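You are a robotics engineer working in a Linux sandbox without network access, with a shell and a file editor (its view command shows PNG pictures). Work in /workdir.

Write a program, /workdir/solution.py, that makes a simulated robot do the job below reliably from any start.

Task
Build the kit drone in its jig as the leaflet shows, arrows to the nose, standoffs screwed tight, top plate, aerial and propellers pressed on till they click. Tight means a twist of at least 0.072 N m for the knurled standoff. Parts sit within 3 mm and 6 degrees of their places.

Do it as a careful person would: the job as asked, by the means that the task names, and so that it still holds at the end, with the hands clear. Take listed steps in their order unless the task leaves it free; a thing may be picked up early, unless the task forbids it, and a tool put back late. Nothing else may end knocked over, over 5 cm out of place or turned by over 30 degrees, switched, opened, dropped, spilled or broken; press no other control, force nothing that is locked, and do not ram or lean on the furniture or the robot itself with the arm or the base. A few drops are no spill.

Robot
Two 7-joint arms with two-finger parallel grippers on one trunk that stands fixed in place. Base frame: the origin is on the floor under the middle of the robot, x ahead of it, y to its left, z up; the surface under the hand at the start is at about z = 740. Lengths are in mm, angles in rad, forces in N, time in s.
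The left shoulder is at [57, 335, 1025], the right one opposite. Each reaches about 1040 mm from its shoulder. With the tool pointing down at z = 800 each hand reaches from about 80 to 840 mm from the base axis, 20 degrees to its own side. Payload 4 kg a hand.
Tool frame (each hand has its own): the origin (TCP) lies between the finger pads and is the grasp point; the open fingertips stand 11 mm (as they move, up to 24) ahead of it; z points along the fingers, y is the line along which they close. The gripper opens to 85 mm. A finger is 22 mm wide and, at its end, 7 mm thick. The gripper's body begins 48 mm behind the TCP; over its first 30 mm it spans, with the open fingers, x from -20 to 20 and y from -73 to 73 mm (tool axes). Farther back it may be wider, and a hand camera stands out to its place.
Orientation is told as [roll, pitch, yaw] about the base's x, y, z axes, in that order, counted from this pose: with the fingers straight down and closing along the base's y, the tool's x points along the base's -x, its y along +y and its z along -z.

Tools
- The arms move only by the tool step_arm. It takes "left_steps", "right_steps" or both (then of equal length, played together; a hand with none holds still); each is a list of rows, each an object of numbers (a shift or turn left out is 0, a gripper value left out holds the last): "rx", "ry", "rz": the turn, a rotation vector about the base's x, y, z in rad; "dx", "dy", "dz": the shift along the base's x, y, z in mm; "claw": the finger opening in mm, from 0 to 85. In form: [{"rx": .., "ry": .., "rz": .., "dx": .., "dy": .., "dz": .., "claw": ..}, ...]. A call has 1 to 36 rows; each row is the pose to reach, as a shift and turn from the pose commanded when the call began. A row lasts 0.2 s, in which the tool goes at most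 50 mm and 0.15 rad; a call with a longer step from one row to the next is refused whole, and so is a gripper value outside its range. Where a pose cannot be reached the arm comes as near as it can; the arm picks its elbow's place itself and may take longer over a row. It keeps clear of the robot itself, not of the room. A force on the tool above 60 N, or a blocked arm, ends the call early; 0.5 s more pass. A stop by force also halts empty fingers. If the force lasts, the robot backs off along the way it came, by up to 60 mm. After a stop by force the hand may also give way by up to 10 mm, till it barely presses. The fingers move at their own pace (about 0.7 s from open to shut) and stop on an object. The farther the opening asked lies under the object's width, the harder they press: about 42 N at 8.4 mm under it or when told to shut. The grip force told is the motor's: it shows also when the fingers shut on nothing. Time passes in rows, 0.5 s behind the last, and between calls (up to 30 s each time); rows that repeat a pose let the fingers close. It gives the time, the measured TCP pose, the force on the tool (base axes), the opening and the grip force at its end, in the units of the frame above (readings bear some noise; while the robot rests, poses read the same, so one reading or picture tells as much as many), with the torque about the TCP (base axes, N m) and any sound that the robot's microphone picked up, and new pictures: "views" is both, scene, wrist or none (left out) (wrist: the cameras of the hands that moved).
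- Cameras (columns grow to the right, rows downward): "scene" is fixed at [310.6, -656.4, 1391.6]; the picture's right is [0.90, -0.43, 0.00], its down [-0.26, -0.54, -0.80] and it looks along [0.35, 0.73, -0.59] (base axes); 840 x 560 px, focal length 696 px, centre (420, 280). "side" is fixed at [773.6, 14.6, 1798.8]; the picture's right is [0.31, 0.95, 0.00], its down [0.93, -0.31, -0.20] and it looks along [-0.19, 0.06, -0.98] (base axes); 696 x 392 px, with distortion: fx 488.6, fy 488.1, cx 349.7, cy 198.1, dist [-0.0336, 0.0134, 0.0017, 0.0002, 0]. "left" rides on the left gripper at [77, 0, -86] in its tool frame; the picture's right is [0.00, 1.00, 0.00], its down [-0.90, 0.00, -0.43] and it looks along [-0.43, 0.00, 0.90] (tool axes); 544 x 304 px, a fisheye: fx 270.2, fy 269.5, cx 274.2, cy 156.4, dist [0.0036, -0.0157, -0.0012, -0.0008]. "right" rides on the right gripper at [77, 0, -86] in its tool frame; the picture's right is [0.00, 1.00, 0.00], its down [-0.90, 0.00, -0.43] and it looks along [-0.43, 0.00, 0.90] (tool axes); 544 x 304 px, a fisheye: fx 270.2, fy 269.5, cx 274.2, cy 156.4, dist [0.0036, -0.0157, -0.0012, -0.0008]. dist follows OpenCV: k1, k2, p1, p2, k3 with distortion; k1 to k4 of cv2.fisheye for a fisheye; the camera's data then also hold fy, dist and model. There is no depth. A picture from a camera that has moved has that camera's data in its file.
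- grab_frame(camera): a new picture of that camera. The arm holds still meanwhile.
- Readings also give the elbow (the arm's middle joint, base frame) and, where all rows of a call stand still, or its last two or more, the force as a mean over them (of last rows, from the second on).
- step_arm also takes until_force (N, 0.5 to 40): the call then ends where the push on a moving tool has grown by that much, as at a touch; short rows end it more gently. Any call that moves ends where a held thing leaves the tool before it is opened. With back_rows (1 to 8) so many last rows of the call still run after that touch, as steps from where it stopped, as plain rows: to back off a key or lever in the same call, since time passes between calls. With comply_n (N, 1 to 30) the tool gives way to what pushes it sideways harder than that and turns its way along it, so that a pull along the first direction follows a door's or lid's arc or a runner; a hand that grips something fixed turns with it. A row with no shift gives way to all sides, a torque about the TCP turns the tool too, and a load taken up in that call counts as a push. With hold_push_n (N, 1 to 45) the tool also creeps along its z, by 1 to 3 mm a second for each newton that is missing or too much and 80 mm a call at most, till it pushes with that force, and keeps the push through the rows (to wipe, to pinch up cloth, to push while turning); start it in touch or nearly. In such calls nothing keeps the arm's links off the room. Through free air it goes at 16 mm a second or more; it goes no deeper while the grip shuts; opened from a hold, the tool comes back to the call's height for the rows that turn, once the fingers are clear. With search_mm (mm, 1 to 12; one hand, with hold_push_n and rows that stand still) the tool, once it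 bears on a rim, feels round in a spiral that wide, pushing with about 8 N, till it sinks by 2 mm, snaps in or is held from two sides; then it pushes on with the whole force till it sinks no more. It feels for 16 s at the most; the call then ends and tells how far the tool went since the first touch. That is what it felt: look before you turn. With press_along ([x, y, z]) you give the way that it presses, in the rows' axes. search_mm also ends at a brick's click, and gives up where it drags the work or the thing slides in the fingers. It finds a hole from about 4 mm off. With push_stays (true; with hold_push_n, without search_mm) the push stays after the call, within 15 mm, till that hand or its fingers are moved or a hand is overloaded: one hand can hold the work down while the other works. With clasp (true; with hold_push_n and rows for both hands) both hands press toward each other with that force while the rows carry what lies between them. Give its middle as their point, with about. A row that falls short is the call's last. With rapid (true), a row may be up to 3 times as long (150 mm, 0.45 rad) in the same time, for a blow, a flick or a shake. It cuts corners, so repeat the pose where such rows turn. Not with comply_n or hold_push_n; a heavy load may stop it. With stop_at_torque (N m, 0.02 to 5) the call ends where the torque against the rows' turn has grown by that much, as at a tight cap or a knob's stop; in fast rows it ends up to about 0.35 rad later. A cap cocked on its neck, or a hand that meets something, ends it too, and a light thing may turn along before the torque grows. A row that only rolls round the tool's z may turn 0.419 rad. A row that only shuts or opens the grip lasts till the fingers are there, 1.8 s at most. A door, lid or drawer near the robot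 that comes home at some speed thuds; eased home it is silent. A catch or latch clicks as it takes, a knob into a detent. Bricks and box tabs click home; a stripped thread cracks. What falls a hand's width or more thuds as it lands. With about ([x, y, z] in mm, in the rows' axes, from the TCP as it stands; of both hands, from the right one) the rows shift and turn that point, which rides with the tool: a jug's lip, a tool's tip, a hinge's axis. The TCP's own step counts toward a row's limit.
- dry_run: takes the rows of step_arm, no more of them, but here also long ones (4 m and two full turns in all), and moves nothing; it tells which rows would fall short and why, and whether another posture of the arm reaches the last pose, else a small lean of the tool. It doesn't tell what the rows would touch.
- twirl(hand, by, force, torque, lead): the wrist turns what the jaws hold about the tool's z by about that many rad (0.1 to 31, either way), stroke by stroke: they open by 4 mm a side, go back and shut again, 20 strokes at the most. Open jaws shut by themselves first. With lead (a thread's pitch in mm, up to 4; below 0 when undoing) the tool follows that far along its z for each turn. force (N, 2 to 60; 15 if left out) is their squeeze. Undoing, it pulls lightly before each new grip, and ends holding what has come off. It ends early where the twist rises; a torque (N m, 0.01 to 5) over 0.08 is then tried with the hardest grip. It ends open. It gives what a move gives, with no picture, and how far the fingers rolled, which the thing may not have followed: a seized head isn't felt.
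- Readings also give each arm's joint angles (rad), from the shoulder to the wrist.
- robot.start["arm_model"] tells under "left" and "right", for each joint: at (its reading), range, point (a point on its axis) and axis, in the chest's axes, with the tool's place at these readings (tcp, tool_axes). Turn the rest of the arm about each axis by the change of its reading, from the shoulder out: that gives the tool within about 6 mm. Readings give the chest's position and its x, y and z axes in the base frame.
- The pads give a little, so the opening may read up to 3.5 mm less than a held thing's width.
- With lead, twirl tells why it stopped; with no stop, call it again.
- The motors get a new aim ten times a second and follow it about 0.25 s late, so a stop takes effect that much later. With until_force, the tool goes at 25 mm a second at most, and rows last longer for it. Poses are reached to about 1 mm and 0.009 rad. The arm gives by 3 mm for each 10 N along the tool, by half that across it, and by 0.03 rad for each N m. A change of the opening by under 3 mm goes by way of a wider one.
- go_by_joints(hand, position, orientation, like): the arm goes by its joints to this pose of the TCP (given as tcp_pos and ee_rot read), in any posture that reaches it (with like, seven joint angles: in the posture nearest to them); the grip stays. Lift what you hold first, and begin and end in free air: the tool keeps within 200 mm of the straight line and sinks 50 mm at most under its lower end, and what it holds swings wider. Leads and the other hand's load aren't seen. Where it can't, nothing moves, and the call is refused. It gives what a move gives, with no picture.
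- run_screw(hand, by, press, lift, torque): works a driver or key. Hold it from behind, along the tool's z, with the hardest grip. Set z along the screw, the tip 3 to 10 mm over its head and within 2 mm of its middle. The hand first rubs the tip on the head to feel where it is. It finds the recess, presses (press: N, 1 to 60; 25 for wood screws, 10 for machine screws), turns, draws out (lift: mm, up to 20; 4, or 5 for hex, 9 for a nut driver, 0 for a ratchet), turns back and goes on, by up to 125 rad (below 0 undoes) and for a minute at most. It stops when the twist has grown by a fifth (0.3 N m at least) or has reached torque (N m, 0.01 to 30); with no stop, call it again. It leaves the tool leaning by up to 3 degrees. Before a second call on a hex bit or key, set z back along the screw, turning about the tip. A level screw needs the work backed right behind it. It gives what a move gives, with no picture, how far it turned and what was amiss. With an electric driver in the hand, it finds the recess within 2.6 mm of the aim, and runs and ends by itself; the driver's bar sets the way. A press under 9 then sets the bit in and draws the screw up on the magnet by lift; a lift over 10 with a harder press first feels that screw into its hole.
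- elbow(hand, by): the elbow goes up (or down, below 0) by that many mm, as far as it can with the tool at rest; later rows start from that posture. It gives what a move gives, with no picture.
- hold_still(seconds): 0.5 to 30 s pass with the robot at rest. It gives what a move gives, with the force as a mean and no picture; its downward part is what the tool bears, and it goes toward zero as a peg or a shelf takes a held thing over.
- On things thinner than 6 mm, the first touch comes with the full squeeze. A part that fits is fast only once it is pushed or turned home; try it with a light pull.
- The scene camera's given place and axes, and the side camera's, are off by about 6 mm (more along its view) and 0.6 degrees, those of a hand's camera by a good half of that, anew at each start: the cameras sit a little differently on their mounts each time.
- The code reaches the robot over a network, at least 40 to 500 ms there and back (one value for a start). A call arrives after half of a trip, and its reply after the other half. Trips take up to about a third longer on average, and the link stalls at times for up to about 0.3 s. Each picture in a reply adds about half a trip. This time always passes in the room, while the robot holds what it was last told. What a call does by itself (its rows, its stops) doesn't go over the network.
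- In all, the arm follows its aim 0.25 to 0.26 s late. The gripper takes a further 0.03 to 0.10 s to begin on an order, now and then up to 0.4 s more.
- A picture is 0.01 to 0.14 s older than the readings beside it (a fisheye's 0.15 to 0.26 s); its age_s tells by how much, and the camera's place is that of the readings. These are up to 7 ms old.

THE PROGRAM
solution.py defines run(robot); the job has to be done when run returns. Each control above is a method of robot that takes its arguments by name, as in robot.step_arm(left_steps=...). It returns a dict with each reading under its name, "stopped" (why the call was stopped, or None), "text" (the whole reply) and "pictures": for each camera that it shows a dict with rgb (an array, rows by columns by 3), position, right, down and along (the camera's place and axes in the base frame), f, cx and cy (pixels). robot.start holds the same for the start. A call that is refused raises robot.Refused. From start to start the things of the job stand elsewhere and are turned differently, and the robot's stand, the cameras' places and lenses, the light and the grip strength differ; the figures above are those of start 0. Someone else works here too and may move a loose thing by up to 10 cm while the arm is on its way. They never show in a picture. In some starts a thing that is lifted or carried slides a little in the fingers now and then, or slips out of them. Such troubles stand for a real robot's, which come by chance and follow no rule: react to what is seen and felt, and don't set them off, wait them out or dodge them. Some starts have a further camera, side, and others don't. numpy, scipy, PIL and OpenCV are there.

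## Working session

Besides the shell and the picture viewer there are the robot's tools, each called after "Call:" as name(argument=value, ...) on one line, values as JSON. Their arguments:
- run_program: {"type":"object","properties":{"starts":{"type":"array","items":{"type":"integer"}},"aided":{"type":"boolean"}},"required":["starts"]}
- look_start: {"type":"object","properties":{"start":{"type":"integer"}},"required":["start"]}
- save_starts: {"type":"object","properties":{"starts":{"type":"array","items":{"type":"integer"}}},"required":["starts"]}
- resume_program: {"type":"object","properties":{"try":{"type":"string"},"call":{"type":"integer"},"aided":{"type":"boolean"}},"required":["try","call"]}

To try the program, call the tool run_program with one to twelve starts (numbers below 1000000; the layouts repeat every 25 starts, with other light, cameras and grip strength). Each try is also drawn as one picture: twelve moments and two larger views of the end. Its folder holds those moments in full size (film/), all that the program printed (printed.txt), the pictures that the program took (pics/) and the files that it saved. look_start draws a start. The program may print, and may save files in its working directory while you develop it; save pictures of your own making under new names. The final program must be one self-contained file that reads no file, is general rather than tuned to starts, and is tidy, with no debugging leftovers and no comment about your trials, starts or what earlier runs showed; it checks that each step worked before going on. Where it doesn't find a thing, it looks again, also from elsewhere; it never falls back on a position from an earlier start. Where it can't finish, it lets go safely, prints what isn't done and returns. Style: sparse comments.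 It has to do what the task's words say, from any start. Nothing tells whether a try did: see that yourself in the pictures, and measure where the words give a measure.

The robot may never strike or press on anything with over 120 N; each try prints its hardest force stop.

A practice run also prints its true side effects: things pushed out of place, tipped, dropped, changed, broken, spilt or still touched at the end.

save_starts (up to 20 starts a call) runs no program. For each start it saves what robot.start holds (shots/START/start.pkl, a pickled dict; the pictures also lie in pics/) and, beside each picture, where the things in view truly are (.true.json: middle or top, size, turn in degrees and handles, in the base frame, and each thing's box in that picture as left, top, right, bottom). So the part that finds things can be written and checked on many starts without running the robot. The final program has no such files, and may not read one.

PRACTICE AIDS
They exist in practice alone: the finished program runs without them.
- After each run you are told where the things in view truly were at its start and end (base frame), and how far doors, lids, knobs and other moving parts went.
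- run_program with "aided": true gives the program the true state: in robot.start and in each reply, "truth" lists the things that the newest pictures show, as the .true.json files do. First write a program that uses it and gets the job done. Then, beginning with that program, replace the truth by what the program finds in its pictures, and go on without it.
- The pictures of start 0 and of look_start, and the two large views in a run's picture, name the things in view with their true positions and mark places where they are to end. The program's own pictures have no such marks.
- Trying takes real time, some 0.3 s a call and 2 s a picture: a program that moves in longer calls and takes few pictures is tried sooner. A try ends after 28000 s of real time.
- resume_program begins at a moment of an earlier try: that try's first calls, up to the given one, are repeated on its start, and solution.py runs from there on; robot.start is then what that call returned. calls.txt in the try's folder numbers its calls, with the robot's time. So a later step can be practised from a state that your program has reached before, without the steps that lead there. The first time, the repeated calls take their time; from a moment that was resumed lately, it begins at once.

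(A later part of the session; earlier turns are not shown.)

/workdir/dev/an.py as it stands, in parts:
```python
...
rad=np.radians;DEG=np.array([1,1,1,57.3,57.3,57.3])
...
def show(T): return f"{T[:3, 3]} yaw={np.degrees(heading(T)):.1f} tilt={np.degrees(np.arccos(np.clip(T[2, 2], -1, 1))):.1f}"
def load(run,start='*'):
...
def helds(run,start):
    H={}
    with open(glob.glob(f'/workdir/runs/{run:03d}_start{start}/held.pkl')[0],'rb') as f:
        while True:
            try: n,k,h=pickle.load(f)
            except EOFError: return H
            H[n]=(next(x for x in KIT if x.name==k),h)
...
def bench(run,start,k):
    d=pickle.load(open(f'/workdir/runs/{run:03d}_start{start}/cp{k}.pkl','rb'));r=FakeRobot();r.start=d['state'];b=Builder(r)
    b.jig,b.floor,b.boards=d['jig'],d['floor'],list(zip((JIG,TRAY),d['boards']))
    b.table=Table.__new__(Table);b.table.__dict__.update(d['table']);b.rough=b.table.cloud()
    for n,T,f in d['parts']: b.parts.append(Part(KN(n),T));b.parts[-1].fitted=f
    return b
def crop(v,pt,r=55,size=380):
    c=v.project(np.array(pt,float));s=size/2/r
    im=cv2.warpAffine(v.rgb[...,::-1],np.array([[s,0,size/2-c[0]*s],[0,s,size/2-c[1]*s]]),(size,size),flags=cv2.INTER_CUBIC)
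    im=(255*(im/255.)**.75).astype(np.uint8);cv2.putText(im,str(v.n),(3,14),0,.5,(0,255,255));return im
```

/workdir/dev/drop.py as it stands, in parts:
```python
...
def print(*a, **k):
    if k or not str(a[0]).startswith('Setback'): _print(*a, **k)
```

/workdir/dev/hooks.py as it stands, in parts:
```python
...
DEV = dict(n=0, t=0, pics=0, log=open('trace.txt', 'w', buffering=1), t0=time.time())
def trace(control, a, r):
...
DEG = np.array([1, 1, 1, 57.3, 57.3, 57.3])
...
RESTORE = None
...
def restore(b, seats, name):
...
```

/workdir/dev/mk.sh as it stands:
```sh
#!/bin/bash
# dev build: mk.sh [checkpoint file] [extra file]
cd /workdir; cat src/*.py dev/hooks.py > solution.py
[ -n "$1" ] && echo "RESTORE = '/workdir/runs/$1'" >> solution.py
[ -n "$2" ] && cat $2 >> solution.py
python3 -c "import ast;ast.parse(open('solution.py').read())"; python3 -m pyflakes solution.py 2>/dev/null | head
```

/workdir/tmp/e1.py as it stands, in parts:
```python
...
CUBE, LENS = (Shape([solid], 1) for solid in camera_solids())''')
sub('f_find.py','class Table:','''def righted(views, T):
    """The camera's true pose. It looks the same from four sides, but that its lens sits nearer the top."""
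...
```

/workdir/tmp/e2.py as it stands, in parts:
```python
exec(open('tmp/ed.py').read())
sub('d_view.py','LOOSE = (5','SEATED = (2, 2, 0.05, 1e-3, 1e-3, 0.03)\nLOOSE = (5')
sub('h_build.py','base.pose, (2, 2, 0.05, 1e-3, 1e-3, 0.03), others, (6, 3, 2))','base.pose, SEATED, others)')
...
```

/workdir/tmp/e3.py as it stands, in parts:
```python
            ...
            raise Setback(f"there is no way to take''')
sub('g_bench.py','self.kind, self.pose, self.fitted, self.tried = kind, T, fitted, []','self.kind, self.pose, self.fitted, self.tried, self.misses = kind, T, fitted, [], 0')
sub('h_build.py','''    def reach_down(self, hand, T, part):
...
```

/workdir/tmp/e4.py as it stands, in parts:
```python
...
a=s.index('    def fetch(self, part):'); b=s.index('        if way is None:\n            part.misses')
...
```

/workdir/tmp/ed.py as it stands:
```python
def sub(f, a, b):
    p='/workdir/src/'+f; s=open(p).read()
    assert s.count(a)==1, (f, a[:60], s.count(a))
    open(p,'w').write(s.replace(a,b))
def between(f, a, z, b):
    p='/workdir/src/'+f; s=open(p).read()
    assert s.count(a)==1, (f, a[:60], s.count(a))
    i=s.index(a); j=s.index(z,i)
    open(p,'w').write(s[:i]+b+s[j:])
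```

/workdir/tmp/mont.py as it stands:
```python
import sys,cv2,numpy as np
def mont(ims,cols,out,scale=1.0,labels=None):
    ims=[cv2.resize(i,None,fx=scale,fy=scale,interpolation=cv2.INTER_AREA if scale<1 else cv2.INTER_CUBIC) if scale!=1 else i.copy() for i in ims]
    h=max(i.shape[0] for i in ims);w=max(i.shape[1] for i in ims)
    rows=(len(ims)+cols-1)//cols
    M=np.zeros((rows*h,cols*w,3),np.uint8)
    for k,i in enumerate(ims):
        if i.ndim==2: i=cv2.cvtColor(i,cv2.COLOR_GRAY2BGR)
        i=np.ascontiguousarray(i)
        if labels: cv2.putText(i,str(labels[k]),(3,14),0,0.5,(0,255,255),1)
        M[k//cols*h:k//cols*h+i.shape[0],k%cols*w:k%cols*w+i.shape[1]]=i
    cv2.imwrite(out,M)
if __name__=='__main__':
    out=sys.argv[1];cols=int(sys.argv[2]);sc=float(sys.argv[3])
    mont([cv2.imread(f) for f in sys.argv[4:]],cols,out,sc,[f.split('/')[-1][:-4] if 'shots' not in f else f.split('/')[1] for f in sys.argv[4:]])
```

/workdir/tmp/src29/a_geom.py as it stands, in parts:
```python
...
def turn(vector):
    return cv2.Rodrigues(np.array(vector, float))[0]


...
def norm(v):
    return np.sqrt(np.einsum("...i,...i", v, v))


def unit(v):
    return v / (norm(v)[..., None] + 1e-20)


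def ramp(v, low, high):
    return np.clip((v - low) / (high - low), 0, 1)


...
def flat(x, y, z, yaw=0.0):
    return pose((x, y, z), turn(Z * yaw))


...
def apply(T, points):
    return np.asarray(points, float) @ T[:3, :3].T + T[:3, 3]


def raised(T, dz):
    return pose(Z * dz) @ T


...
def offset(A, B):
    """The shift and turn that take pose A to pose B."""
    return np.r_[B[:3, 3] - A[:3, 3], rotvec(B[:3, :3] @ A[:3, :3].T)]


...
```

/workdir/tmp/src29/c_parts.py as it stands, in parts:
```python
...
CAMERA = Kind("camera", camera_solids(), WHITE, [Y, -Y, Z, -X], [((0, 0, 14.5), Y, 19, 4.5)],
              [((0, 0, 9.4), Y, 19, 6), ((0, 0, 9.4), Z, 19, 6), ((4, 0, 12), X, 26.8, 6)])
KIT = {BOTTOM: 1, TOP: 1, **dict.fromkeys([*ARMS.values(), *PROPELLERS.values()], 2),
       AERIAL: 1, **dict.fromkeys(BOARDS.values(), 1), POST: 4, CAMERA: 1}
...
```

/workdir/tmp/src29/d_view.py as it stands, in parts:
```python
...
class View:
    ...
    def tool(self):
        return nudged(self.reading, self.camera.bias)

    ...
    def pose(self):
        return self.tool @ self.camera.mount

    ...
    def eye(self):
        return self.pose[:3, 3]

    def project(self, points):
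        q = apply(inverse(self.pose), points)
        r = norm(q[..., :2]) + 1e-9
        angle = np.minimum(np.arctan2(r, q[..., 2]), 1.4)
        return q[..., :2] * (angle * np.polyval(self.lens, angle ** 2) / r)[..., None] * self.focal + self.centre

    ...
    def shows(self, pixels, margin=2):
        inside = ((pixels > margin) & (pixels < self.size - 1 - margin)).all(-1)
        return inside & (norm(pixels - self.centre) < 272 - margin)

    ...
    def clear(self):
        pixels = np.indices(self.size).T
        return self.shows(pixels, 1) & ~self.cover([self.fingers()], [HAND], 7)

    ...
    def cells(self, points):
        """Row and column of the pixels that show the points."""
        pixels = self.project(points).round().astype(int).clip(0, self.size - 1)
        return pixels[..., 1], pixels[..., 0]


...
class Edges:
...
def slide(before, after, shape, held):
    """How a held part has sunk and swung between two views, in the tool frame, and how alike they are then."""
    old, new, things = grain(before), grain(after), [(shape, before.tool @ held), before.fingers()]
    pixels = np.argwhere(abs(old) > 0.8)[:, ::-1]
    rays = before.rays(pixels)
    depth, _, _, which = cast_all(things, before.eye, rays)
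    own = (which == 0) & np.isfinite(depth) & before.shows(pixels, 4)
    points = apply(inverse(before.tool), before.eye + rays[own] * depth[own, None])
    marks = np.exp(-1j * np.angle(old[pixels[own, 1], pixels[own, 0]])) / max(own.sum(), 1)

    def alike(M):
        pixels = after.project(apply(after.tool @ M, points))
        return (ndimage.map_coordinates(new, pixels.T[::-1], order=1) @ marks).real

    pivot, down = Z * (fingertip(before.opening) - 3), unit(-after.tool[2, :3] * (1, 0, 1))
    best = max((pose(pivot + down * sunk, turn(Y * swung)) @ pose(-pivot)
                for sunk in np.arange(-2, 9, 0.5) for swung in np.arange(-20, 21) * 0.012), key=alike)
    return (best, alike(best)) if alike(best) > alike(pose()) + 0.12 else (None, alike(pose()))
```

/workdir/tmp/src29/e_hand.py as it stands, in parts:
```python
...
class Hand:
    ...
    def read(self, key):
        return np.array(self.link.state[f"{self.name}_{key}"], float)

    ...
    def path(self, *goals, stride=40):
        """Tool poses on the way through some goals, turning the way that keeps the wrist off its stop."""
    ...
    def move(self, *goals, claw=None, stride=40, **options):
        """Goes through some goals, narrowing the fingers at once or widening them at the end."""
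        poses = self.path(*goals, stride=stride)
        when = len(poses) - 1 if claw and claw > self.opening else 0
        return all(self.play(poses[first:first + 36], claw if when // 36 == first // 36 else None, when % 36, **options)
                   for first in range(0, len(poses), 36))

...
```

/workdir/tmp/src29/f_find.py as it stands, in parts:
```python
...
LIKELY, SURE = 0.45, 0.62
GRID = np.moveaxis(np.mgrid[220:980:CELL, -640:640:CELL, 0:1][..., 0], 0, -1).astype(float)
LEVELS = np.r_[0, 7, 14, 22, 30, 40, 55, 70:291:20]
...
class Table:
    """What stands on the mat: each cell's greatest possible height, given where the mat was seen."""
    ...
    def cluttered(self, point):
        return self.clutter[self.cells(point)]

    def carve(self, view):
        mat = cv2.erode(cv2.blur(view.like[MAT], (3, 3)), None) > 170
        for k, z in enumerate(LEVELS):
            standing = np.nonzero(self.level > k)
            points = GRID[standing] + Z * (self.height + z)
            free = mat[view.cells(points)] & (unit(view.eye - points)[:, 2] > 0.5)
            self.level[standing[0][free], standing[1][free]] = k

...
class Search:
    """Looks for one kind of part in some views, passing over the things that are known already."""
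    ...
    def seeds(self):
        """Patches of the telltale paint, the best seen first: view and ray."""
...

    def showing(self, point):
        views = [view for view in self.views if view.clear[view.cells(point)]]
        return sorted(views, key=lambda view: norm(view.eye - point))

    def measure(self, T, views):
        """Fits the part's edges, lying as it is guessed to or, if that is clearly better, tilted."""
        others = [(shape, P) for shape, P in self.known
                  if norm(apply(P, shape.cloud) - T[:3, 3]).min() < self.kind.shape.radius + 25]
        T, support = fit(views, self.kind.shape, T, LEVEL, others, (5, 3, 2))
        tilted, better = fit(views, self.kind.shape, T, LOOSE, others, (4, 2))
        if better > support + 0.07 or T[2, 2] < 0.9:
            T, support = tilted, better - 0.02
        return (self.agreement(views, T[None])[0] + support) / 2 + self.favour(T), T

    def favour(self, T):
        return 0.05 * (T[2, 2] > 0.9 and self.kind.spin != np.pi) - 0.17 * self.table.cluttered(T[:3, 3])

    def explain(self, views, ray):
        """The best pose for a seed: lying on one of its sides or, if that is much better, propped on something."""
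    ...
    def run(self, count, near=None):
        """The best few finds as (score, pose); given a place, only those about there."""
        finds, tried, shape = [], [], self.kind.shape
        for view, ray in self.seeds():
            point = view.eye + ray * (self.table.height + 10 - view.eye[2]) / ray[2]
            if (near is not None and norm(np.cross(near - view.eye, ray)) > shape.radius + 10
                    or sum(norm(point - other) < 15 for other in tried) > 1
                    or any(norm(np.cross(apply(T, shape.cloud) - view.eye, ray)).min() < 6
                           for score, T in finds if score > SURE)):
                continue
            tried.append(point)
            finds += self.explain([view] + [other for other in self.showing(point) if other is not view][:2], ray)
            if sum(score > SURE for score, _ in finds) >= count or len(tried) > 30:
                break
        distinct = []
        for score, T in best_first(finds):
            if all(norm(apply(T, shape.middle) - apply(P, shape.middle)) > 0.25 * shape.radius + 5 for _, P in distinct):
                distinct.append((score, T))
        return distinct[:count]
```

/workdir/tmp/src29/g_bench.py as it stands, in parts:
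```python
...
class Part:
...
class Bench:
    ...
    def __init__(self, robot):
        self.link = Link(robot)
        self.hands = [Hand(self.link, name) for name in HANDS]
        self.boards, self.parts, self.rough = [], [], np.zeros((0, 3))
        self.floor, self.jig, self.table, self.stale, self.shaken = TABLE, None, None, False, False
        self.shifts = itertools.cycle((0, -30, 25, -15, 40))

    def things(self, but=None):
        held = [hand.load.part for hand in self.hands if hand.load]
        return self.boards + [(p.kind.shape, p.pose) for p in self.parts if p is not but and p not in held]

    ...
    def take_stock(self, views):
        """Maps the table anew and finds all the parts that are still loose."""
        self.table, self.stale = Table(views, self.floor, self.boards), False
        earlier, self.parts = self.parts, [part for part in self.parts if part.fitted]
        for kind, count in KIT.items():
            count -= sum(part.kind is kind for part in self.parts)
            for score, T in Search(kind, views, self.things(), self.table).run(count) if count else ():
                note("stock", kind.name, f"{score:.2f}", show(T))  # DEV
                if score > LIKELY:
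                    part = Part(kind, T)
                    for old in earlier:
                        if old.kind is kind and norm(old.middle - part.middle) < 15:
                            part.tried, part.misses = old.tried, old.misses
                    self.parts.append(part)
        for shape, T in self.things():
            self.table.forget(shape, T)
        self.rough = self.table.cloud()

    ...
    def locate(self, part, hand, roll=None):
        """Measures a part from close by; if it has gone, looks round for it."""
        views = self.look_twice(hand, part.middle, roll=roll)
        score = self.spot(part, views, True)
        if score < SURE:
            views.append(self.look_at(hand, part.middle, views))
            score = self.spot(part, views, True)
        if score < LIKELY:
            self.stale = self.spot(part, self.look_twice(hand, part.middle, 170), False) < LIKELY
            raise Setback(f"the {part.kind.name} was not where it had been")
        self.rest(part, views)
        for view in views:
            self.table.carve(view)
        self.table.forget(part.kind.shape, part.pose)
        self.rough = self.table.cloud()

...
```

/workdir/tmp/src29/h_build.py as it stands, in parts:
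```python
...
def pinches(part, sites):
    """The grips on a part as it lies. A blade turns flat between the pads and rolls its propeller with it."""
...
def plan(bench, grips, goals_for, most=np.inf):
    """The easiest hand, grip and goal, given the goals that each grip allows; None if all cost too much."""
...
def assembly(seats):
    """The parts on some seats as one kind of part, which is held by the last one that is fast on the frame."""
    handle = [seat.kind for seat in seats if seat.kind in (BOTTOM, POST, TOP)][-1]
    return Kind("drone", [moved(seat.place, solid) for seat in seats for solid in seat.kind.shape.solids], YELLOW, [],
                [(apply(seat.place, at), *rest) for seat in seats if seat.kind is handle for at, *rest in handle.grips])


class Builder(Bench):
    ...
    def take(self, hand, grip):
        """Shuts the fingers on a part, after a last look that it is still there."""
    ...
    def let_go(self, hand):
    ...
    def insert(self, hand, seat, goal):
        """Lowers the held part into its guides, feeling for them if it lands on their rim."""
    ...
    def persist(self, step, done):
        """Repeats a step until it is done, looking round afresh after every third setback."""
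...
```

```bash
cd /workdir && grep -n "stock camera" runs/029_start*/trace.txt runs/027_start*/trace.txt | cut -c1-140; for k in "bottom plate" " arm" standoff "motor board" "flight controller" camera "top plate" aerial propeller; do echo $k: $(grep -h "^# hold.*$k" runs/02[79]_start*/trace.txt | grep False | sed -E 's/.* ([0-9.-]+) False.*/\1/' | sort -n | head -12); done
```

```text
runs/029_start501/trace.txt:117:# stock camera 0.83 [805.59 218.69 740.02] yaw=96.7 tilt=0.0
runs/029_start502/trace.txt:117:# stock camera 0.67 [604.99 185.62 740.38] yaw=33.5 tilt=0.0
runs/029_start503/trace.txt:116:# stock camera 0.69 [501.94  15.61 739.28] yaw=105.7 tilt=0.0
runs/029_start505/trace.txt:117:# stock camera 0.74 [662.32 289.75 740.07] yaw=-42.4 tilt=0.0
runs/029_start507/trace.txt:117:# stock camera 0.73 [861.41 216.83 740.32] yaw=0.1 tilt=0.0
runs/029_start509/trace.txt:117:# stock camera 0.76 [529.99 343.05 739.85] yaw=-31.3 tilt=0.0
runs/029_start510/trace.txt:116:# stock camera 0.77 [874.31 133.83 740.6 ] yaw=49.6 tilt=0.0
runs/029_start513/trace.txt:117:# stock camera 0.81 [814.53 233.63 740.03] yaw=-151.1 tilt=0.0
runs/029_start514/trace.txt:117:# stock camera 0.62 [567.34 -78.71 731.19] yaw=90.2 tilt=0.1
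runs/029_start514/trace.txt:768:# stock camera 0.65 [646.54 -85.8  819.8 ] yaw=-154.9 tilt=67.1
runs/029_start514/trace.txt:885:# stock camera 0.64 [ 490.71 -161.98  725.97] yaw=-90.7 tilt=2.1
runs/029_start514/trace.txt:977:# stock camera 0.57 [ 489.05 -162.59  729.17] yaw=-178.6 tilt=3.0
runs/029_start514/trace.txt:1068:# stock camera 0.66 [896.31 263.5  740.06] yaw=-29.7 tilt=0.0
runs/029_start515/trace.txt:116:# stock camera 0.79 [684.78 123.53 739.77] yaw=-98.0 tilt=0.0
runs/029_start520/trace.txt:118:# stock camera 0.80 [635.63 211.42 739.73] yaw=-119.0 tilt=0.0
runs/029_start523/trace.txt:118:# stock camera 0.75 [623.55 208.61 739.77] yaw=-65.4 tilt=0.0
runs/027_start400/trace.txt:120:# stock camera 0.74 [661.05 217.52 740.21] yaw=26.1 tilt=0.0
runs/027_start406/trace.txt:118:# stock camera 0.79 [735.74 315.63 740.07] yaw=50.9 tilt=0.0
runs/027_start407/trace.txt:116:# stock camera 0.74 [861.5  215.72 739.86] yaw=-0.2 tilt=0.0
runs/027_start410/trace.txt:116:# stock camera 0.74 [874.08 133.77 741.1 ] yaw=49.2 tilt=0.0
runs/027_start413/trace.txt:117:# stock camera 0.81 [814.66 234.07 739.94] yaw=-150.8 tilt=0.0
runs/027_start414/trace.txt:117:# stock camera 0.47 [896.08 264.64 739.86] yaw=-31.1 tilt=0.0
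runs/027_start417/trace.txt:116:# stock camera 0.79 [815.87 157.63 739.62] yaw=4.3 tilt=0.0
runs/027_start418/trace.txt:118:# stock camera 0.76 [564.7  312.63 739.73] yaw=84.3 tilt=0.0
runs/027_start420/trace.txt:118:# stock camera 0.78 [634.79 210.93 740.29] yaw=-118.9 tilt=0.0
runs/027_start420/trace.txt:706:# stock camera 0.81 [635.   210.97 740.07] yaw=-118.7 tilt=0.0
runs/027_start422/trace.txt:118:# stock camera 0.74 [590.41 418.71 739.81] yaw=159.5 tilt=0.0
runs/027_start423/trace.txt:118:# stock camera 0.76 [624.06 208.18 739.82] yaw=-65.5 tilt=0.0
runs/027_start424/trace.txt:118:# stock camera 0.80 [637.75 230.78 740.27] yaw=-70.0 tilt=0.0
bottom plate: 0.14 0.68 0.69 0.81 0.81 0.82 0.84 0.84 0.84 0.86 0.86 0.87
arm: 0.73 0.82 0.83 0.83 0.83 0.83 0.84 0.84 0.86 0.88 0.89 0.91
standoff: 0.27 0.29 0.42 0.44 0.47 0.54 0.55 0.57 0.59 0.59 0.59 0.59
motor board: 0.52 0.79 0.88 0.89 0.89 0.97 1.05 1.06 1.06 1.08 1.08 1.08
flight controller: 0.94 0.96 0.99 1.03 1.03 1.04 1.05 1.05 1.05 1.06 1.08 1.09
camera: 0.48 0.52 0.53 0.54 0.56 0.57 0.62 0.63 0.63 0.64 0.65 0.69
top plate: 0.82 0.88 0.88 0.88 0.89 0.90 0.91 0.93 0.94 0.94 0.94 0.96
aerial: 0.80 0.85 0.90 0.92 1.01 1.01 1.02 1.04 1.04 1.04 1.05 1.07
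propeller: 0.21 0.23 0.24 0.25 0.33 0.55 0.57 0.60 0.65 0.66 0.67 0.69
```

```bash
cd /workdir && cat > tmp/t3.py <<'EOF'
exec(open('dev/an.py').read())
V=load(29,514);b=bench(29,514,0)
cp=int([l for l in open('runs/029_start514/trace.txt') if 'CHECKPOINT 0 ' in l][0].split()[4])
views=[v for v in V.values() if v.n<=cp]
p=np.array([897,263,749.])
print('clutter',b.table.cluttered(p))
known=[t for t in b.things() if t[0] is not CAMERA.shape]
S=Search(CAMERA,views,known,b.table)
for k,(v,r) in enumerate(S.seeds()):
    pt=v.eye+r*(750-v.eye[2])/r[2]
    if k<40 or norm(pt-p)<30: print(k,v.n,pt)
vs=S.showing(p)[:3]
print(S.measure(flat(896,264,740,rad(-31)),vs))
mont([crop(v,p,70) for v in S.showing(p)[:4]]+[crop(v,(568,-78,740),70) for v in S.showing(np.array((568,-78,740.)))[:4]],4,'tmp/a.png',1)
EOF
python3 tmp/t3.py
```

```text
clutter False
0 76 [534.   -40.02 750.  ]
1 82 [ 518.3  -161.08  750.  ]
2 21 [513.76 100.49 750.  ]
3 15 [898.35 265.22 750.  ]
4 73 [555.64  15.08 750.  ]
5 98 [ 495.77 -161.5   750.  ]
6 91 [610.15 -49.28 750.  ]
7 42 [ 648.67 -192.19  750.  ]
8 76 [492.1  -14.75 750.  ]
9 21 [557.02 -74.75 750.  ]
10 95 [ 508.44 -158.22  750.  ]
11 8 [461.89 382.57 750.  ]
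12 21 [ 525.91 -152.64  750.  ]
13 21 [476.26 121.78 750.  ]
14 76 [478.44  -6.35 750.  ]
15 98 [ 464.09 -191.13  750.  ]
16 21 [613.63 -73.21 750.  ]
17 73 [634.   120.67 750.  ]
18 73 [462.23  -3.32 750.  ]
19 91 [650.57 -39.42 750.  ]
20 32 [ 617.67 -165.11  750.  ]
21 82 [593.34 -65.54 750.  ]
22 21 [522.05 -76.25 750.  ]
23 82 [462.06 -76.23 750.  ]
24 98 [ 465.28 -239.03  750.  ]
25 8 [461.96 361.75 750.  ]
26 85 [ 517.33 -151.25  750.  ]
27 21 [645.76 -83.24 750.  ]
28 29 [ 502.6 -159.2  750. ]
29 76 [484.65 -11.83 750.  ]
30 48 [ 565.4  -189.44  750.  ]
31 98 [ 463.74 -157.92  750.  ]
32 5 [476.54 124.45 750.  ]
33 98 [ 470.81 -273.79  750.  ]
34 45 [ 469.3  -174.97  750.  ]
35 82 [492.49 -45.77 750.  ]
36 21 [ 466.47 -150.09  750.  ]
37 82 [486.85 -85.8  750.  ]
38 76 [ 633.61 -150.34  750.  ]
39 21 [466.42  69.14 750.  ]
(np.float64(0.47903843636389315), array([[  0.87,   0.49,  -0.  , 896.35],
       [ -0.49,   0.87,  -0.  , 263.65],
       [  0.  ,   0.  ,   1.  , 739.8 ],
       [  0.  ,   0.  ,   0.  ,   1.  ]]))
```

View /workdir/tmp/a.png

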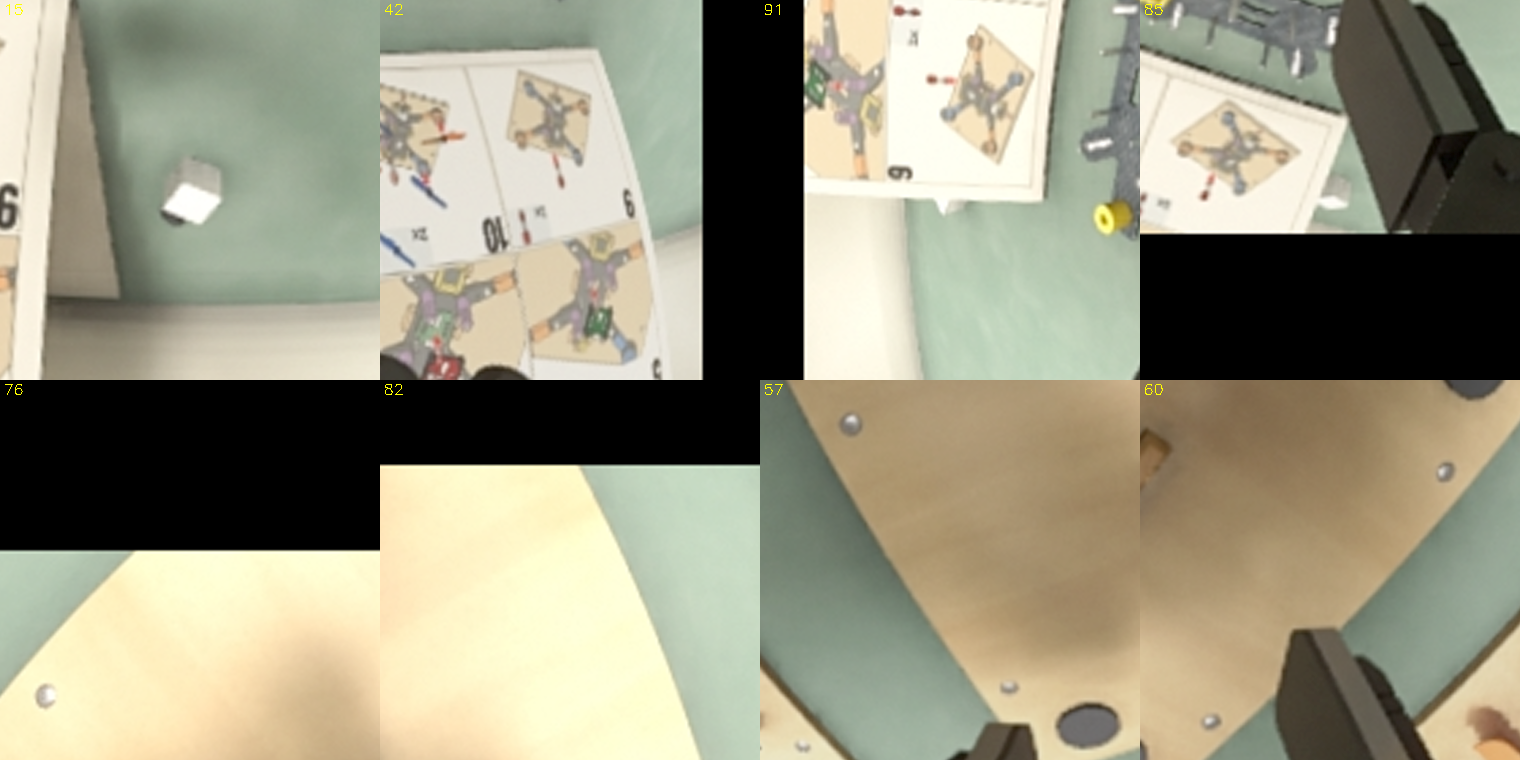

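```bash
cd /workdir && grep -E "^# hold.*propeller 0\.[0-5]" runs/02[79]_start*/trace.txt; grep -E "^# hold (standoff|bottom plate|motor board|camera) 0\.[0-4]" runs/02[79]_start*/trace.txt; cat > tmp/t4.py <<'EOF'
exec(open('dev/an.py').read())
import re,subprocess
ims=[];names=[]
for l in subprocess.run(r'grep -E "^# hold.*propeller 0\.[0-4]" runs/02[79]_start*/trace.txt',shell=True,capture_output=True,text=True).stdout.splitlines():
    r,s=map(int,re.match(r'runs/(\d+)_start(\d+)',l).groups());n=int(l.split()[-1])
    V=load(r,s);m=max(k for k in V if k<n)
    ims+=[V[m].rgb[...,::-1],V[n].rgb[...,::-1]];names+=[f'{s} {m}',n]
mont(ims,4,'tmp/a.png',0.7,names)
EOF
python3 tmp/t4.py
```

```text
runs/027_start410/trace.txt:# hold orange propeller 0.24 False 722
runs/027_start420/trace.txt:# hold blue propeller 0.25 False 930
runs/027_start424/trace.txt:# hold orange propeller 0.21 False 623
runs/029_start501/trace.txt:# hold blue propeller 0.57 False 768
runs/029_start513/trace.txt:# hold blue propeller 0.55 False 929
runs/029_start515/trace.txt:# hold blue propeller 0.23 False 794
runs/029_start520/trace.txt:# hold orange propeller 0.33 False 791
runs/027_start413/trace.txt:# hold standoff 0.44 False 260
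runs/027_start417/trace.txt:# hold standoff 0.42 False 255
runs/027_start420/trace.txt:# hold standoff 0.27 False 440
runs/027_start423/trace.txt:# hold standoff 0.29 False 259
runs/029_start509/trace.txt:# hold camera 0.48 False 522
runs/029_start510/trace.txt:# hold bottom plate 0.47 [ 0.14  0.    2.05 -0.   -2.75 -0.  ] 115
runs/029_start520/trace.txt:# hold bottom plate 0.14 False 117
runs/029_start523/trace.txt:# hold standoff 0.47 False 311
```

View /workdir/tmp/a.png

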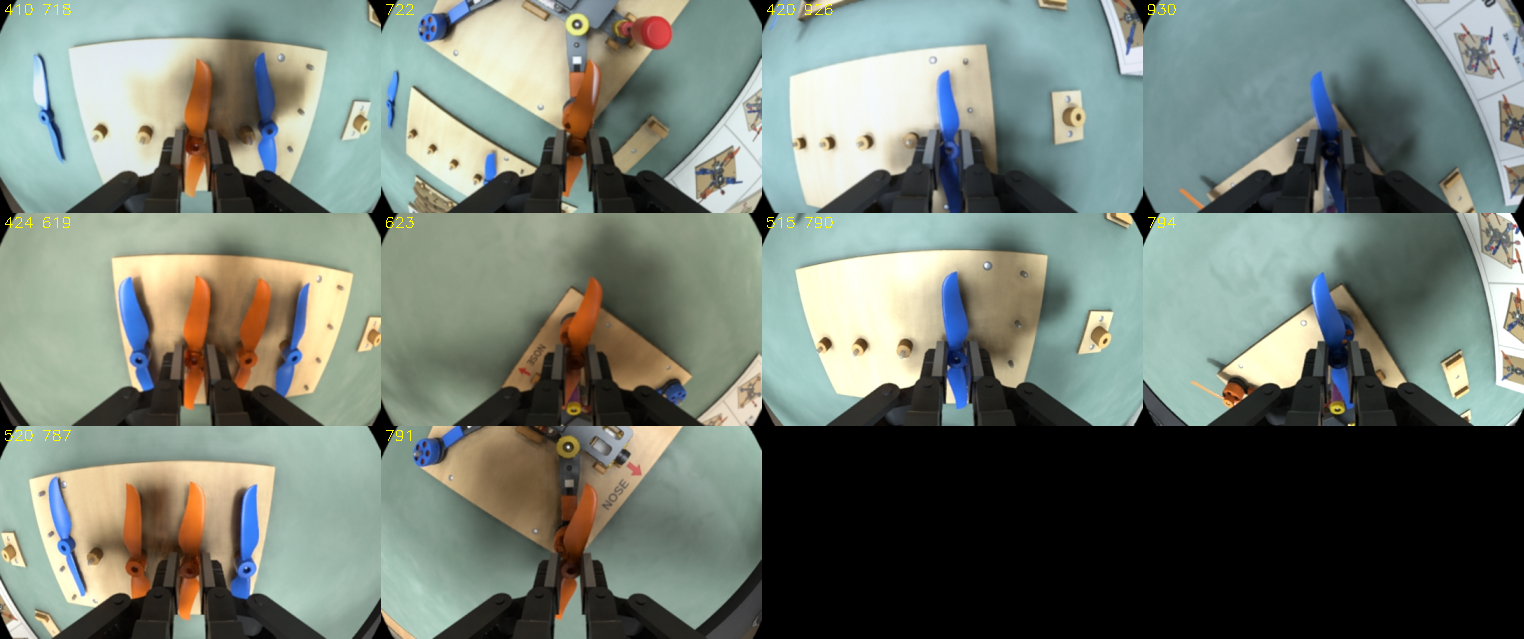

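```bash
cd /workdir && cat > tmp/e5.py <<'EOF'
import sys;sys.path.insert(0,'tmp')
from ed import *
sub('d_view.py','''    """How a held part has sunk and swung between two views, in the tool frame, and how alike they are then."""''',
'''    """How a held part has sunk, swung or spun between two views, in the tool frame, and how alike they are then."""''')
between('d_view.py','''    best = max((pose(pivot + down * sunk''','''    return (best, alike(best))''','''    angles = np.arange(-20, 21) * 0.012
    moves = [(sunk, Y * swung) for sunk in np.arange(-2, 9, 0.5) for swung in angles]
    moves += [(0, Z * spun) for spun in angles if abs(spun) > 0.05]
    best = max((pose(pivot + down * sunk, turn(turned)) @ pose(-pivot) for sunk, turned in moves), key=alike)
''')
sub('f_find.py','''    def carve(self, view):''','''    def hides(self, point, eye):
        """Whether something large stands between a point and an eye."""
        line = np.linspace(point, eye, 40)[4:]
        return (self.cluttered(line) & (LEVELS[self.level[self.cells(line)]] > line[:, 2] - self.height + 20)).any()

    def carve(self, view):''')
between('f_find.py','    def showing(self, point):','    def measure(','''    def showing(self, point, first):
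        """A view of a point, and then the nearest others that have as free a sight of it."""
        hidden = self.table.hides(point, first.eye)
        views = [view for view in self.views if view is not first and view.clear[view.cells(point)]
                 and (hidden or not self.table.hides(point, view.eye))]
        return [first] + sorted(views, key=lambda view: norm(view.eye - point))[:2]

''')
sub('f_find.py','''self.explain([view] + [other for other in self.showing(point) if other is not view][:2], ray)''','self.explain(self.showing(point, view), ray)')
sub('f_find.py','''        return 0.05 * (T[2, 2] > 0.9 and self.kind.spin != np.pi) - 0.17 * self.table.cluttered(T[:3, 3])''',
'''        """Upright parts are likely; those on the leaflet, under the table or in the air are not."""
        height = apply(T, self.kind.shape.corners)[:, 2].min() - self.table.height
        return (0.05 * (T[2, 2] > 0.9 and self.kind.spin != np.pi) - 0.17 * self.table.cluttered(T[:3, 3])
                - 0.3 * (ramp(height, -4, -9) + ramp(height, 55, 75)))''')
EOF
python3 tmp/e5.py; nproc; cat > tmp/t5.py <<'EOF'
import os;os.environ['OMP_NUM_THREADS']='1';os.environ['OPENBLAS_NUM_THREADS']='1'
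exec(open('dev/an.py').read())
import re,multiprocessing as mp
cv2.setNumThreads(1)
def job(d):
    r,s=map(int,re.search(r'(\d+)_start(\d+)',d).groups());V=load(r,s);H=helds(r,s);out=[]
    for l in open(d+'/trace.txt'):
        if l.startswith('# taken'): m=int(l.split()[-1])
        if l.startswith('# hold'):
            n=int(l.split()[-1]);k,h=H[n];M,a=slide(V[m],V[n],k.shape,h)
            if (M is not None) or 'False' not in l: out.append(f"{s} {l.strip()} -> {a:.2f} {M is not None and offset(h,M@h)*DEG}")
    return out
with mp.Pool(4) as p:
    for o in p.map(job,sorted(glob.glob('runs/02[79]_start*'))): print(*o,sep='\n',end='\n' if o else '')
EOF
time python3 tmp/t5.py | sed -E 's/  +/ /g'
```

```text
2
400 # hold blue arm 0.97 [ 0.13 0. -1.92 -0. 3.44 0. ] 147 -> 0.97 [ 0.13 0. -1.92 -0. 3.44 0. ]
400 # hold standoff 0.71 [-0.15 0. 0.99 0. 0. 0. ] 450 -> 0.71 [-0.15 0. 0.99 0. 0. 0. ]
410 # hold bottom plate 0.72 [ 0.06 0. 1.42 0. -2.06 -0. ] 115 -> 0.72 [ 0.06 0. 1.42 0. -2.06 -0. ]
410 # hold bottom plate 0.80 [-0.65 0. 1.44 -0. -3.44 -0. ] 138 -> 0.80 [-0.65 0. 1.44 -0. -3.44 -0. ]
410 # hold orange arm 0.92 [-0.57 0. -2.03 -0. 2.75 0. ] 252 -> 0.92 [-0.57 0. -2.03 -0. 2.75 0. ]
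410 # hold orange propeller 0.24 False 722 -> 0.67 [ 0. -0.02 0. -0. -0. 5.5 ]
420 # hold camera 0.81 [-1.01 0. 1.44 0. -4.81 0. ] 676 -> 0.81 [-1.01 0. 1.44 0. -4.81 0. ]
420 # hold blue propeller 0.25 False 930 -> 0.56 [ 0.1 1.34 0. 0. 0. -8.94]
424 # hold orange arm 0.90 [-0.92 0. -4.67 0. 6.19 -0. ] 202 -> 0.90 [-0.92 0. -4.67 0. 6.19 -0. ]
424 # hold orange propeller 0.21 False 623 -> 0.57 [ 0. -0.05 0. 0. -0. 7.56]
503 # hold orange arm 0.87 [ 0.19 0. -1.47 0. 3.44 0. ] 239 -> 0.87 [ 0.19 0. -1.47 0. 3.44 0. ]
505 # hold orange arm 0.89 [-1.2 0. -9.06 -0. 8.94 0. ] 224 -> 0.89 [-1.2 0. -9.06 -0. 8.94 0. ]
505 # hold flight controller 0.82 [-0.81 0. 1.32 -0. -4.81 -0. ] 569 -> 0.82 [-0.81 0. 1.32 -0. -4.81 -0. ]
510 # hold bottom plate 0.47 [ 0.14 0. 2.05 -0. -2.75 -0. ] 115 -> 0.47 [ 0.14 0. 2.05 -0. -2.75 -0. ]
513 # hold top plate 0.91 [-0.73 0. 2.28 -0. -2.75 -0. ] 732 -> 0.91 [-0.73 0. 2.28 -0. -2.75 -0. ]
515 # hold motor board 0.94 [-0.75 0. -0.98 0. -4.81 0. ] 532 -> 0.94 [-0.75 0. -0.98 0. -4.81 0. ]
515 # hold blue propeller 0.23 False 794 -> 0.82 [ 0.01 0.12 0. -0. -0. -7.56]
520 # hold camera 0.67 [-1.9 0. -0.21 0. -8.94 0. ] 671 -> 0.67 [-1.9 0. -0.21 0. -8.94 0. ]
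520 # hold orange propeller 0.33 False 791 -> 0.84 [-0. 0.01 0. 0. -0. 7.56]
523 # hold blue arm 1.02 [ 0.13 0. -1.34 0. 2.75 0. ] 254 -> 1.02 [ 0.13 0. -1.34 0. 2.75 0. ]
real	1m13.800s
user	2m20.648s
sys	0m2.225s
```

```bash
cd /workdir && cat > tmp/t6.py <<'EOF'
import os;os.environ['OMP_NUM_THREADS']='1';os.environ['OPENBLAS_NUM_THREADS']='1'
exec(open('dev/an.py').read())
import re,multiprocessing as mp
cv2.setNumThreads(1)
N=[]
def note(*a): N.append(a)
def job(d):
    N.clear()
    r,s=map(int,re.search(r'(\d+)_start(\d+)',d).groups());V=load(r,s);b=bench(r,s,0)
    cp=int([l for l in open(d+'/trace.txt') if 'CHECKPOINT 0 ' in l][0].split()[4])
    old=list(b.parts);t=time.time()
    b.take_stock([v for v in V.values() if v.n<=cp])
    out=[f'{s} n={len(b.parts)} {time.time()-t:.0f}s min '+' '.join(f'{a[1]}:{a[2]}' for a in sorted(N,key=lambda a:float(a[2]))[:2])]
    for p in b.parts:
        if not any(o.kind is p.kind and norm(o.middle-p.middle)<4 for o in old): out.append(f'   new {p.kind.name} {show(p.pose)}')
    for p in old:
        if not any(o.kind is p.kind and norm(o.middle-p.middle)<4 for o in b.parts): out.append(f'   gone {p.kind.name} {show(p.pose)}')
    return out
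with mp.Pool(2) as p:
    for o in p.imap(job,sorted(glob.glob(sys.argv[1]))): print(*o,sep='\n',flush=True)
EOF
time python3 tmp/t6.py 'runs/02[79]_start*'
```

```text
400 n=18 39s min flight controller:0.58 standoff:0.62
406 n=18 30s min motor board:0.67 orange propeller:0.71
407 n=18 30s min motor board:0.67 flight controller:0.71
410 n=18 30s min motor board:0.65 standoff:0.68
413 n=18 45s min orange propeller:0.58 orange propeller:0.62
414 n=18 76s min flight controller:0.59 motor board:0.61
417 n=18 69s min orange propeller:0.57 orange propeller:0.59
418 n=18 31s min orange propeller:0.65 motor board:0.68
420 n=18 63s min orange propeller:0.49 blue propeller:0.62
422 n=18 65s min orange propeller:0.57 motor board:0.67
423 n=18 31s min flight controller:0.66 motor board:0.68
424 n=18 51s min orange propeller:0.64 orange propeller:0.65
501 n=18 31s min orange propeller:0.66 motor board:0.66
502 n=18 38s min motor board:0.58 orange propeller:0.64
503 n=18 40s min motor board:0.57 standoff:0.60
505 n=18 24s min orange propeller:0.65 motor board:0.70
507 n=18 66s min orange propeller:0.61 standoff:0.61
509 n=18 33s min motor board:0.60 orange propeller:0.66
510 n=18 31s min motor board:0.66 orange propeller:0.70
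513 n=18 27s min orange propeller:0.65 motor board:0.67
514 n=18 88s min flight controller:0.60 camera:0.61
   new camera [895.81 263.63 740.38] yaw=-29.3 tilt=0.0
   gone camera [567.34 -78.71 731.19] yaw=90.2 tilt=0.1
515 n=18 28s min motor board:0.64 standoff:0.64
520 n=18 64s min orange propeller:0.60 orange propeller:0.65
523 n=18 24s min orange propeller:0.67 motor board:0.68
real	9m1.984s
user	17m43.155s
sys	0m1.124s
```

```bash
cd /workdir && cat > tmp/t7.py <<'EOF'
exec(open('dev/an.py').read())
V=load(29,514);b=bench(29,514,0)
views=[v for v in V.values() if v.n<=50];print(len(views))
P=GRID+Z*750;cnt=0
for v in views:
    px=v.project(P);ok=v.clear[v.cells(P)]&v.shows(px,8)&(unit(P-v.eye)[...,2]<-0.6)
    cnt=cnt+ok
im=cv2.applyColorMap((np.minimum(cnt,4)*63).astype(np.uint8),cv2.COLORMAP_VIRIDIS)
im[b.table.clutter]//=2
im=cv2.resize(im[::-1,::-1],None,fx=5,fy=5,interpolation=0)
for x in range(300,1000,100): cv2.putText(im,str(x),(2,980-x),0,.4,(255,255,255));cv2.line(im,(0,980-x),(1280,980-x),(200,200,200))
for y in range(-600,601,100): cv2.putText(im,str(y),(640-y,750),0,.4,(255,255,255));cv2.line(im,(640-y,0),(640-y,760),(200,200,200))
for d in glob.glob('runs/02[4679]_start*/cp0.pkl'):
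    for n,T,f in pickle.load(open(d,'rb'))['parts']: cv2.circle(im,(int(640-T[1,3]),int(980-T[0,3])),3,(0,0,255),-1)
cv2.imwrite('tmp/a.png',im)
EOF
python3 tmp/t7.py
```

```text
14
```

View /workdir/tmp/a.png

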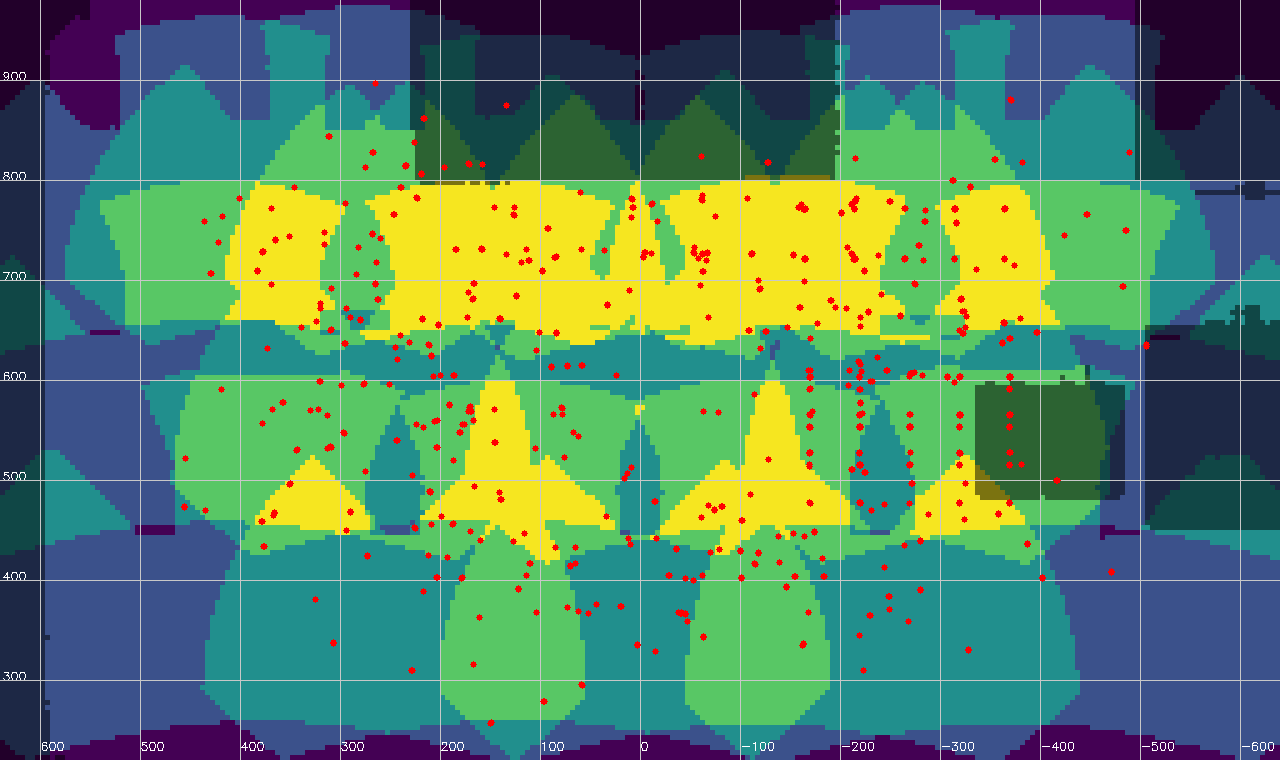

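```bash
cd /workdir && cat > tmp/e6.py <<'EOF'
import sys;sys.path.insert(0,'tmp')
from ed import *
sub('g_bench.py','''        self.boards, self.parts, self.rough = [], [], np.zeros((0, 3))''','''        self.boards, self.parts, self.vacant, self.rough = [], [], collections.defaultdict(list), np.zeros((0, 3))''')
between('g_bench.py','''        """Maps the table anew and finds''','''        for shape, T in self.things():
            self.table.forget''','''        """Maps the table anew and finds the parts that are still loose, doubting places that have proved empty."""
        self.table, self.stale = Table(views, self.floor, self.boards), False
        earlier, self.parts = self.parts, [part for part in self.parts if part.fitted]
        for kind, count in KIT.items():
            count, vacant = count - sum(part.kind is kind for part in self.parts), self.vacant[kind]
            finds = Search(kind, views, self.things(), self.table).run(count + len(vacant)) if count else []
            [note("stock", kind.name, f"{score:.2f}", show(T)) for score, T in finds]  # DEV
            found = [Part(kind, T) for score, T in finds if score > LIKELY]
            for part in sorted(found, key=lambda part: sum(norm(part.middle - at) < 25 for at in vacant))[:count]:
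                for old in earlier:
                    if old.kind is kind and norm(old.middle - part.middle) < 15:
                        part.tried, part.misses = old.tried, old.misses
                self.parts.append(part)
''')
sub('g_bench.py','''        if score < LIKELY:
            self.stale''','''        if score < LIKELY:
            self.vacant[part.kind].append(part.middle)
            self.stale''')
EOF
python3 tmp/e6.py; cat tmp/x1.py | head -40; grep CHECKPOINT runs/029_start509/trace.txt
```

```text
def angles(b, hand):
    seats = b.seats; vs = b.look_twice(hand, b.jig[:3, 3] + (-20, 30, 10), 110)
    th = [(x.kind.shape, b.jig @ x.place) for x in seats if x.part]; out = []
    for i, st in enumerate(seats[:5]):
        G = b.jig @ st.place; T, sc = fit(vs, st.kind.shape, G, (2, 2, .05, 1e-3, 1e-3, .05), th[:i] + th[i + 1:], (6, 3, 2)); o = offset(G, T) * DEG
        st.part.pose = T
        out.append(f'({o[0]:4.1f} {o[1]:4.1f}){o[5]:5.1f}')
    print(*out, [(t['centre'][:2], t['yaw']) for t in b.link.state.get('truth', []) if 'standoff' in t['name'] and t['centre'][2] > 770])
def run(robot):
    b = Builder(robot); restore(b, b.seats, RESTORE)
    seat = b.seats[2]; part = seat.part
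    angles(b, b.hands[0])
    for most in (5, 9, 14):
        hand, grip, goal = plan(b, pinches(part, [((ARM_LENGTH, 0, 12), Y, 25.2, 6)]), lambda _: [b.jig @ seat.place])
        b.take(hand, grip)
        way = unit(offset(grip.take, grip.tool(goal))[:3] * (1, 1, 0)); p0 = hand.tool[:3, 3]
        for k in range(10):
            hand.play([pose(way * 1.2) @ hand.order])
            print('  ', k, (hand.tool[:3, 3] - p0) @ way, hand.force, hand.read('torque'))
            if norm(hand.force) > most or (hand.tool[:3, 3] - p0) @ way > 5: break
        hand.play([pose(hand.force * 0.15) @ hand.order])
        b.let_go(hand)
        angles(b, hand)
# CHECKPOINT 0 call 98 t 218.8
# CHECKPOINT 1 call 127 t 323.5
# CHECKPOINT 2 call 155 t 372.8
# CHECKPOINT 3 call 183 t 422.2
# CHECKPOINT 4 call 211 t 472.0
# CHECKPOINT 5 call 239 t 520.6
# CHECKPOINT 6 call 291 t 675.2
# CHECKPOINT 7 call 344 t 835.2
# CHECKPOINT 8 call 397 t 1019.0
# CHECKPOINT 9 call 450 t 1193.2
# CHECKPOINT 10 call 477 t 1242.6
# CHECKPOINT 11 call 505 t 1290.4
# CHECKPOINT 12 call 532 t 1338.4
# CHECKPOINT 13 call 561 t 1413.4
# CHECKPOINT 14 call 593 t 1465.6
# CHECKPOINT 15 call 622 t 1536.6
# CHECKPOINT 16 call 651 t 1605.8
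# CHECKPOINT 17 call 728 t 1749.9
```

```bash
cd /workdir && cat > tmp/x2.py <<'EOF'

def run(robot):
    b = Builder(robot); restore(b, b.seats, RESTORE)
    for shift in ((4, 4, 0.0), (-3, 1, 0.09), (8, -10, -0.1)):
        parts, drone = b.parts, Part(assembly([seat for seat in b.seats if seat.part]), b.jig, True)
        b.parts = [drone] + [p for p in parts if not p.fitted]
        hand, grip, _ = plan(b, pinches(drone, drone.kind.grips), lambda _: [b.jig])
        b.take(hand, grip)
        T = grip.tool(b.jig @ flat(*shift[:2], 0, shift[2]))
        hand.move(raised(hand.order, 12), raised(T, 12), raised(T, -1), stride=2, until_force=7)
        print('left at', offset(T, hand.tool), hand.force)
        b.let_go(hand)
        b.parts, b.shaken = parts, True
        print(b.persist(b.check_drone, lambda: not b.shaken))
EOF
bash dev/mk.sh 029_start509/cp15.pkl tmp/x2.py
```

```text
(no output)
```

Call:
resume_program(try="029_start509", call=622)

```text
start 509: the program ran to its end; ended at 1734 s after 102 calls; force stops 0; side effects: none; picture: runs/030_start509/film.png
truly, at the start (base frame, mm): bottom plate middle [723.0, 87.0, 751.0], turned 8.0 degrees; motor arm middle [367.0, -29.0, 756.0], turned -18.0 degrees; motor arm middle [506.0, 225.0, 756.0], turned 110.0 degrees; motor arm middle [624.0, 204.0, 756.0], turned -102.0 degrees; motor arm middle [413.0, 217.0, 756.0], turned 75.0 degrees; motor board middle [467.0, 365.0, 744.0], turned -171.0 degrees; flight controller middle [650.0, 309.0, 744.0], turned -56.0 degrees; flight camera middle [534.0, 340.0, 749.0], turned 59.0 degrees; knurled standoff middle [573.0, 170.0, 756.0], turned -17.0 degrees; knurled standoff middle [759.0, -285.0, 756.0], turned -81.0 degrees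; knurled standoff middle [404.0, -155.0, 756.0], turned 29.0 degrees; knurled standoff middle [384.0, -249.0, 756.0], turned -117.0 degrees; top plate middle [723.0, -67.0, 756.0], turned 6.0 degrees; plug-in aerial middle [721.0, -215.0, 784.0], turned -90.0 degrees; push-on propeller middle [515.0, -220.0, 761.0], turned -90.0 degrees; push-on propeller middle [464.0, -232.0, 754.0], turned -89.0 degrees
truly, at the end (base frame, mm): bottom plate middle [564.0, 20.0, 761.0], turned -90.0 degrees; motor arm middle [503.0, 72.0, 769.0], turned 125.0 degrees; motor arm middle [504.0, -33.0, 769.0], turned -125.0 degrees; motor arm middle [619.0, -32.0, 769.0], turned -55.0 degrees; motor arm middle [619.0, 73.0, 769.0], turned 54.0 degrees; motor board middle [562.0, 20.0, 757.0], turned -90.0 degrees; flight controller middle [561.0, 20.0, 765.0], turned -90.0 degrees; flight camera middle [501.0, 20.0, 763.0], turned -90.0 degrees; knurled standoff middle [527.0, 1.0, 774.0], turned -40.0 degrees; knurled standoff middle [595.0, 39.0, 774.0], turned -70.0 degrees; knurled standoff middle [527.0, 39.0, 774.0], turned 41.0 degrees; knurled standoff middle [595.0, 1.0, 774.0], turned -104.0 degrees; top plate middle [553.0, 20.0, 789.0], turned -90.0 degrees; plug-in aerial middle [625.0, 21.0, 794.0], turned -70.0 degrees; push-on propeller middle [483.0, 100.0, 781.0], turned -55.0 degrees; push-on propeller middle [464.0, -232.0, 754.0], turned -89.0 degrees
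left at [ 0.1 -0.1  5.8  0.  -0.  -0. ] [ 0.2  0.7 -2.7]
Setback: the drone was out of its jig.
True
left at [ 1.   -0.55  6.   -0.   -0.   -0.  ] [-0.2  0.1 -2.7]
Setback: the drone was out of its jig.
True
left at [ 0.1  -0.49  6.1  -0.    0.    0.  ] [-0.7 -0.4 -1.6]
Setback: the drone was out of its jig.
True
```

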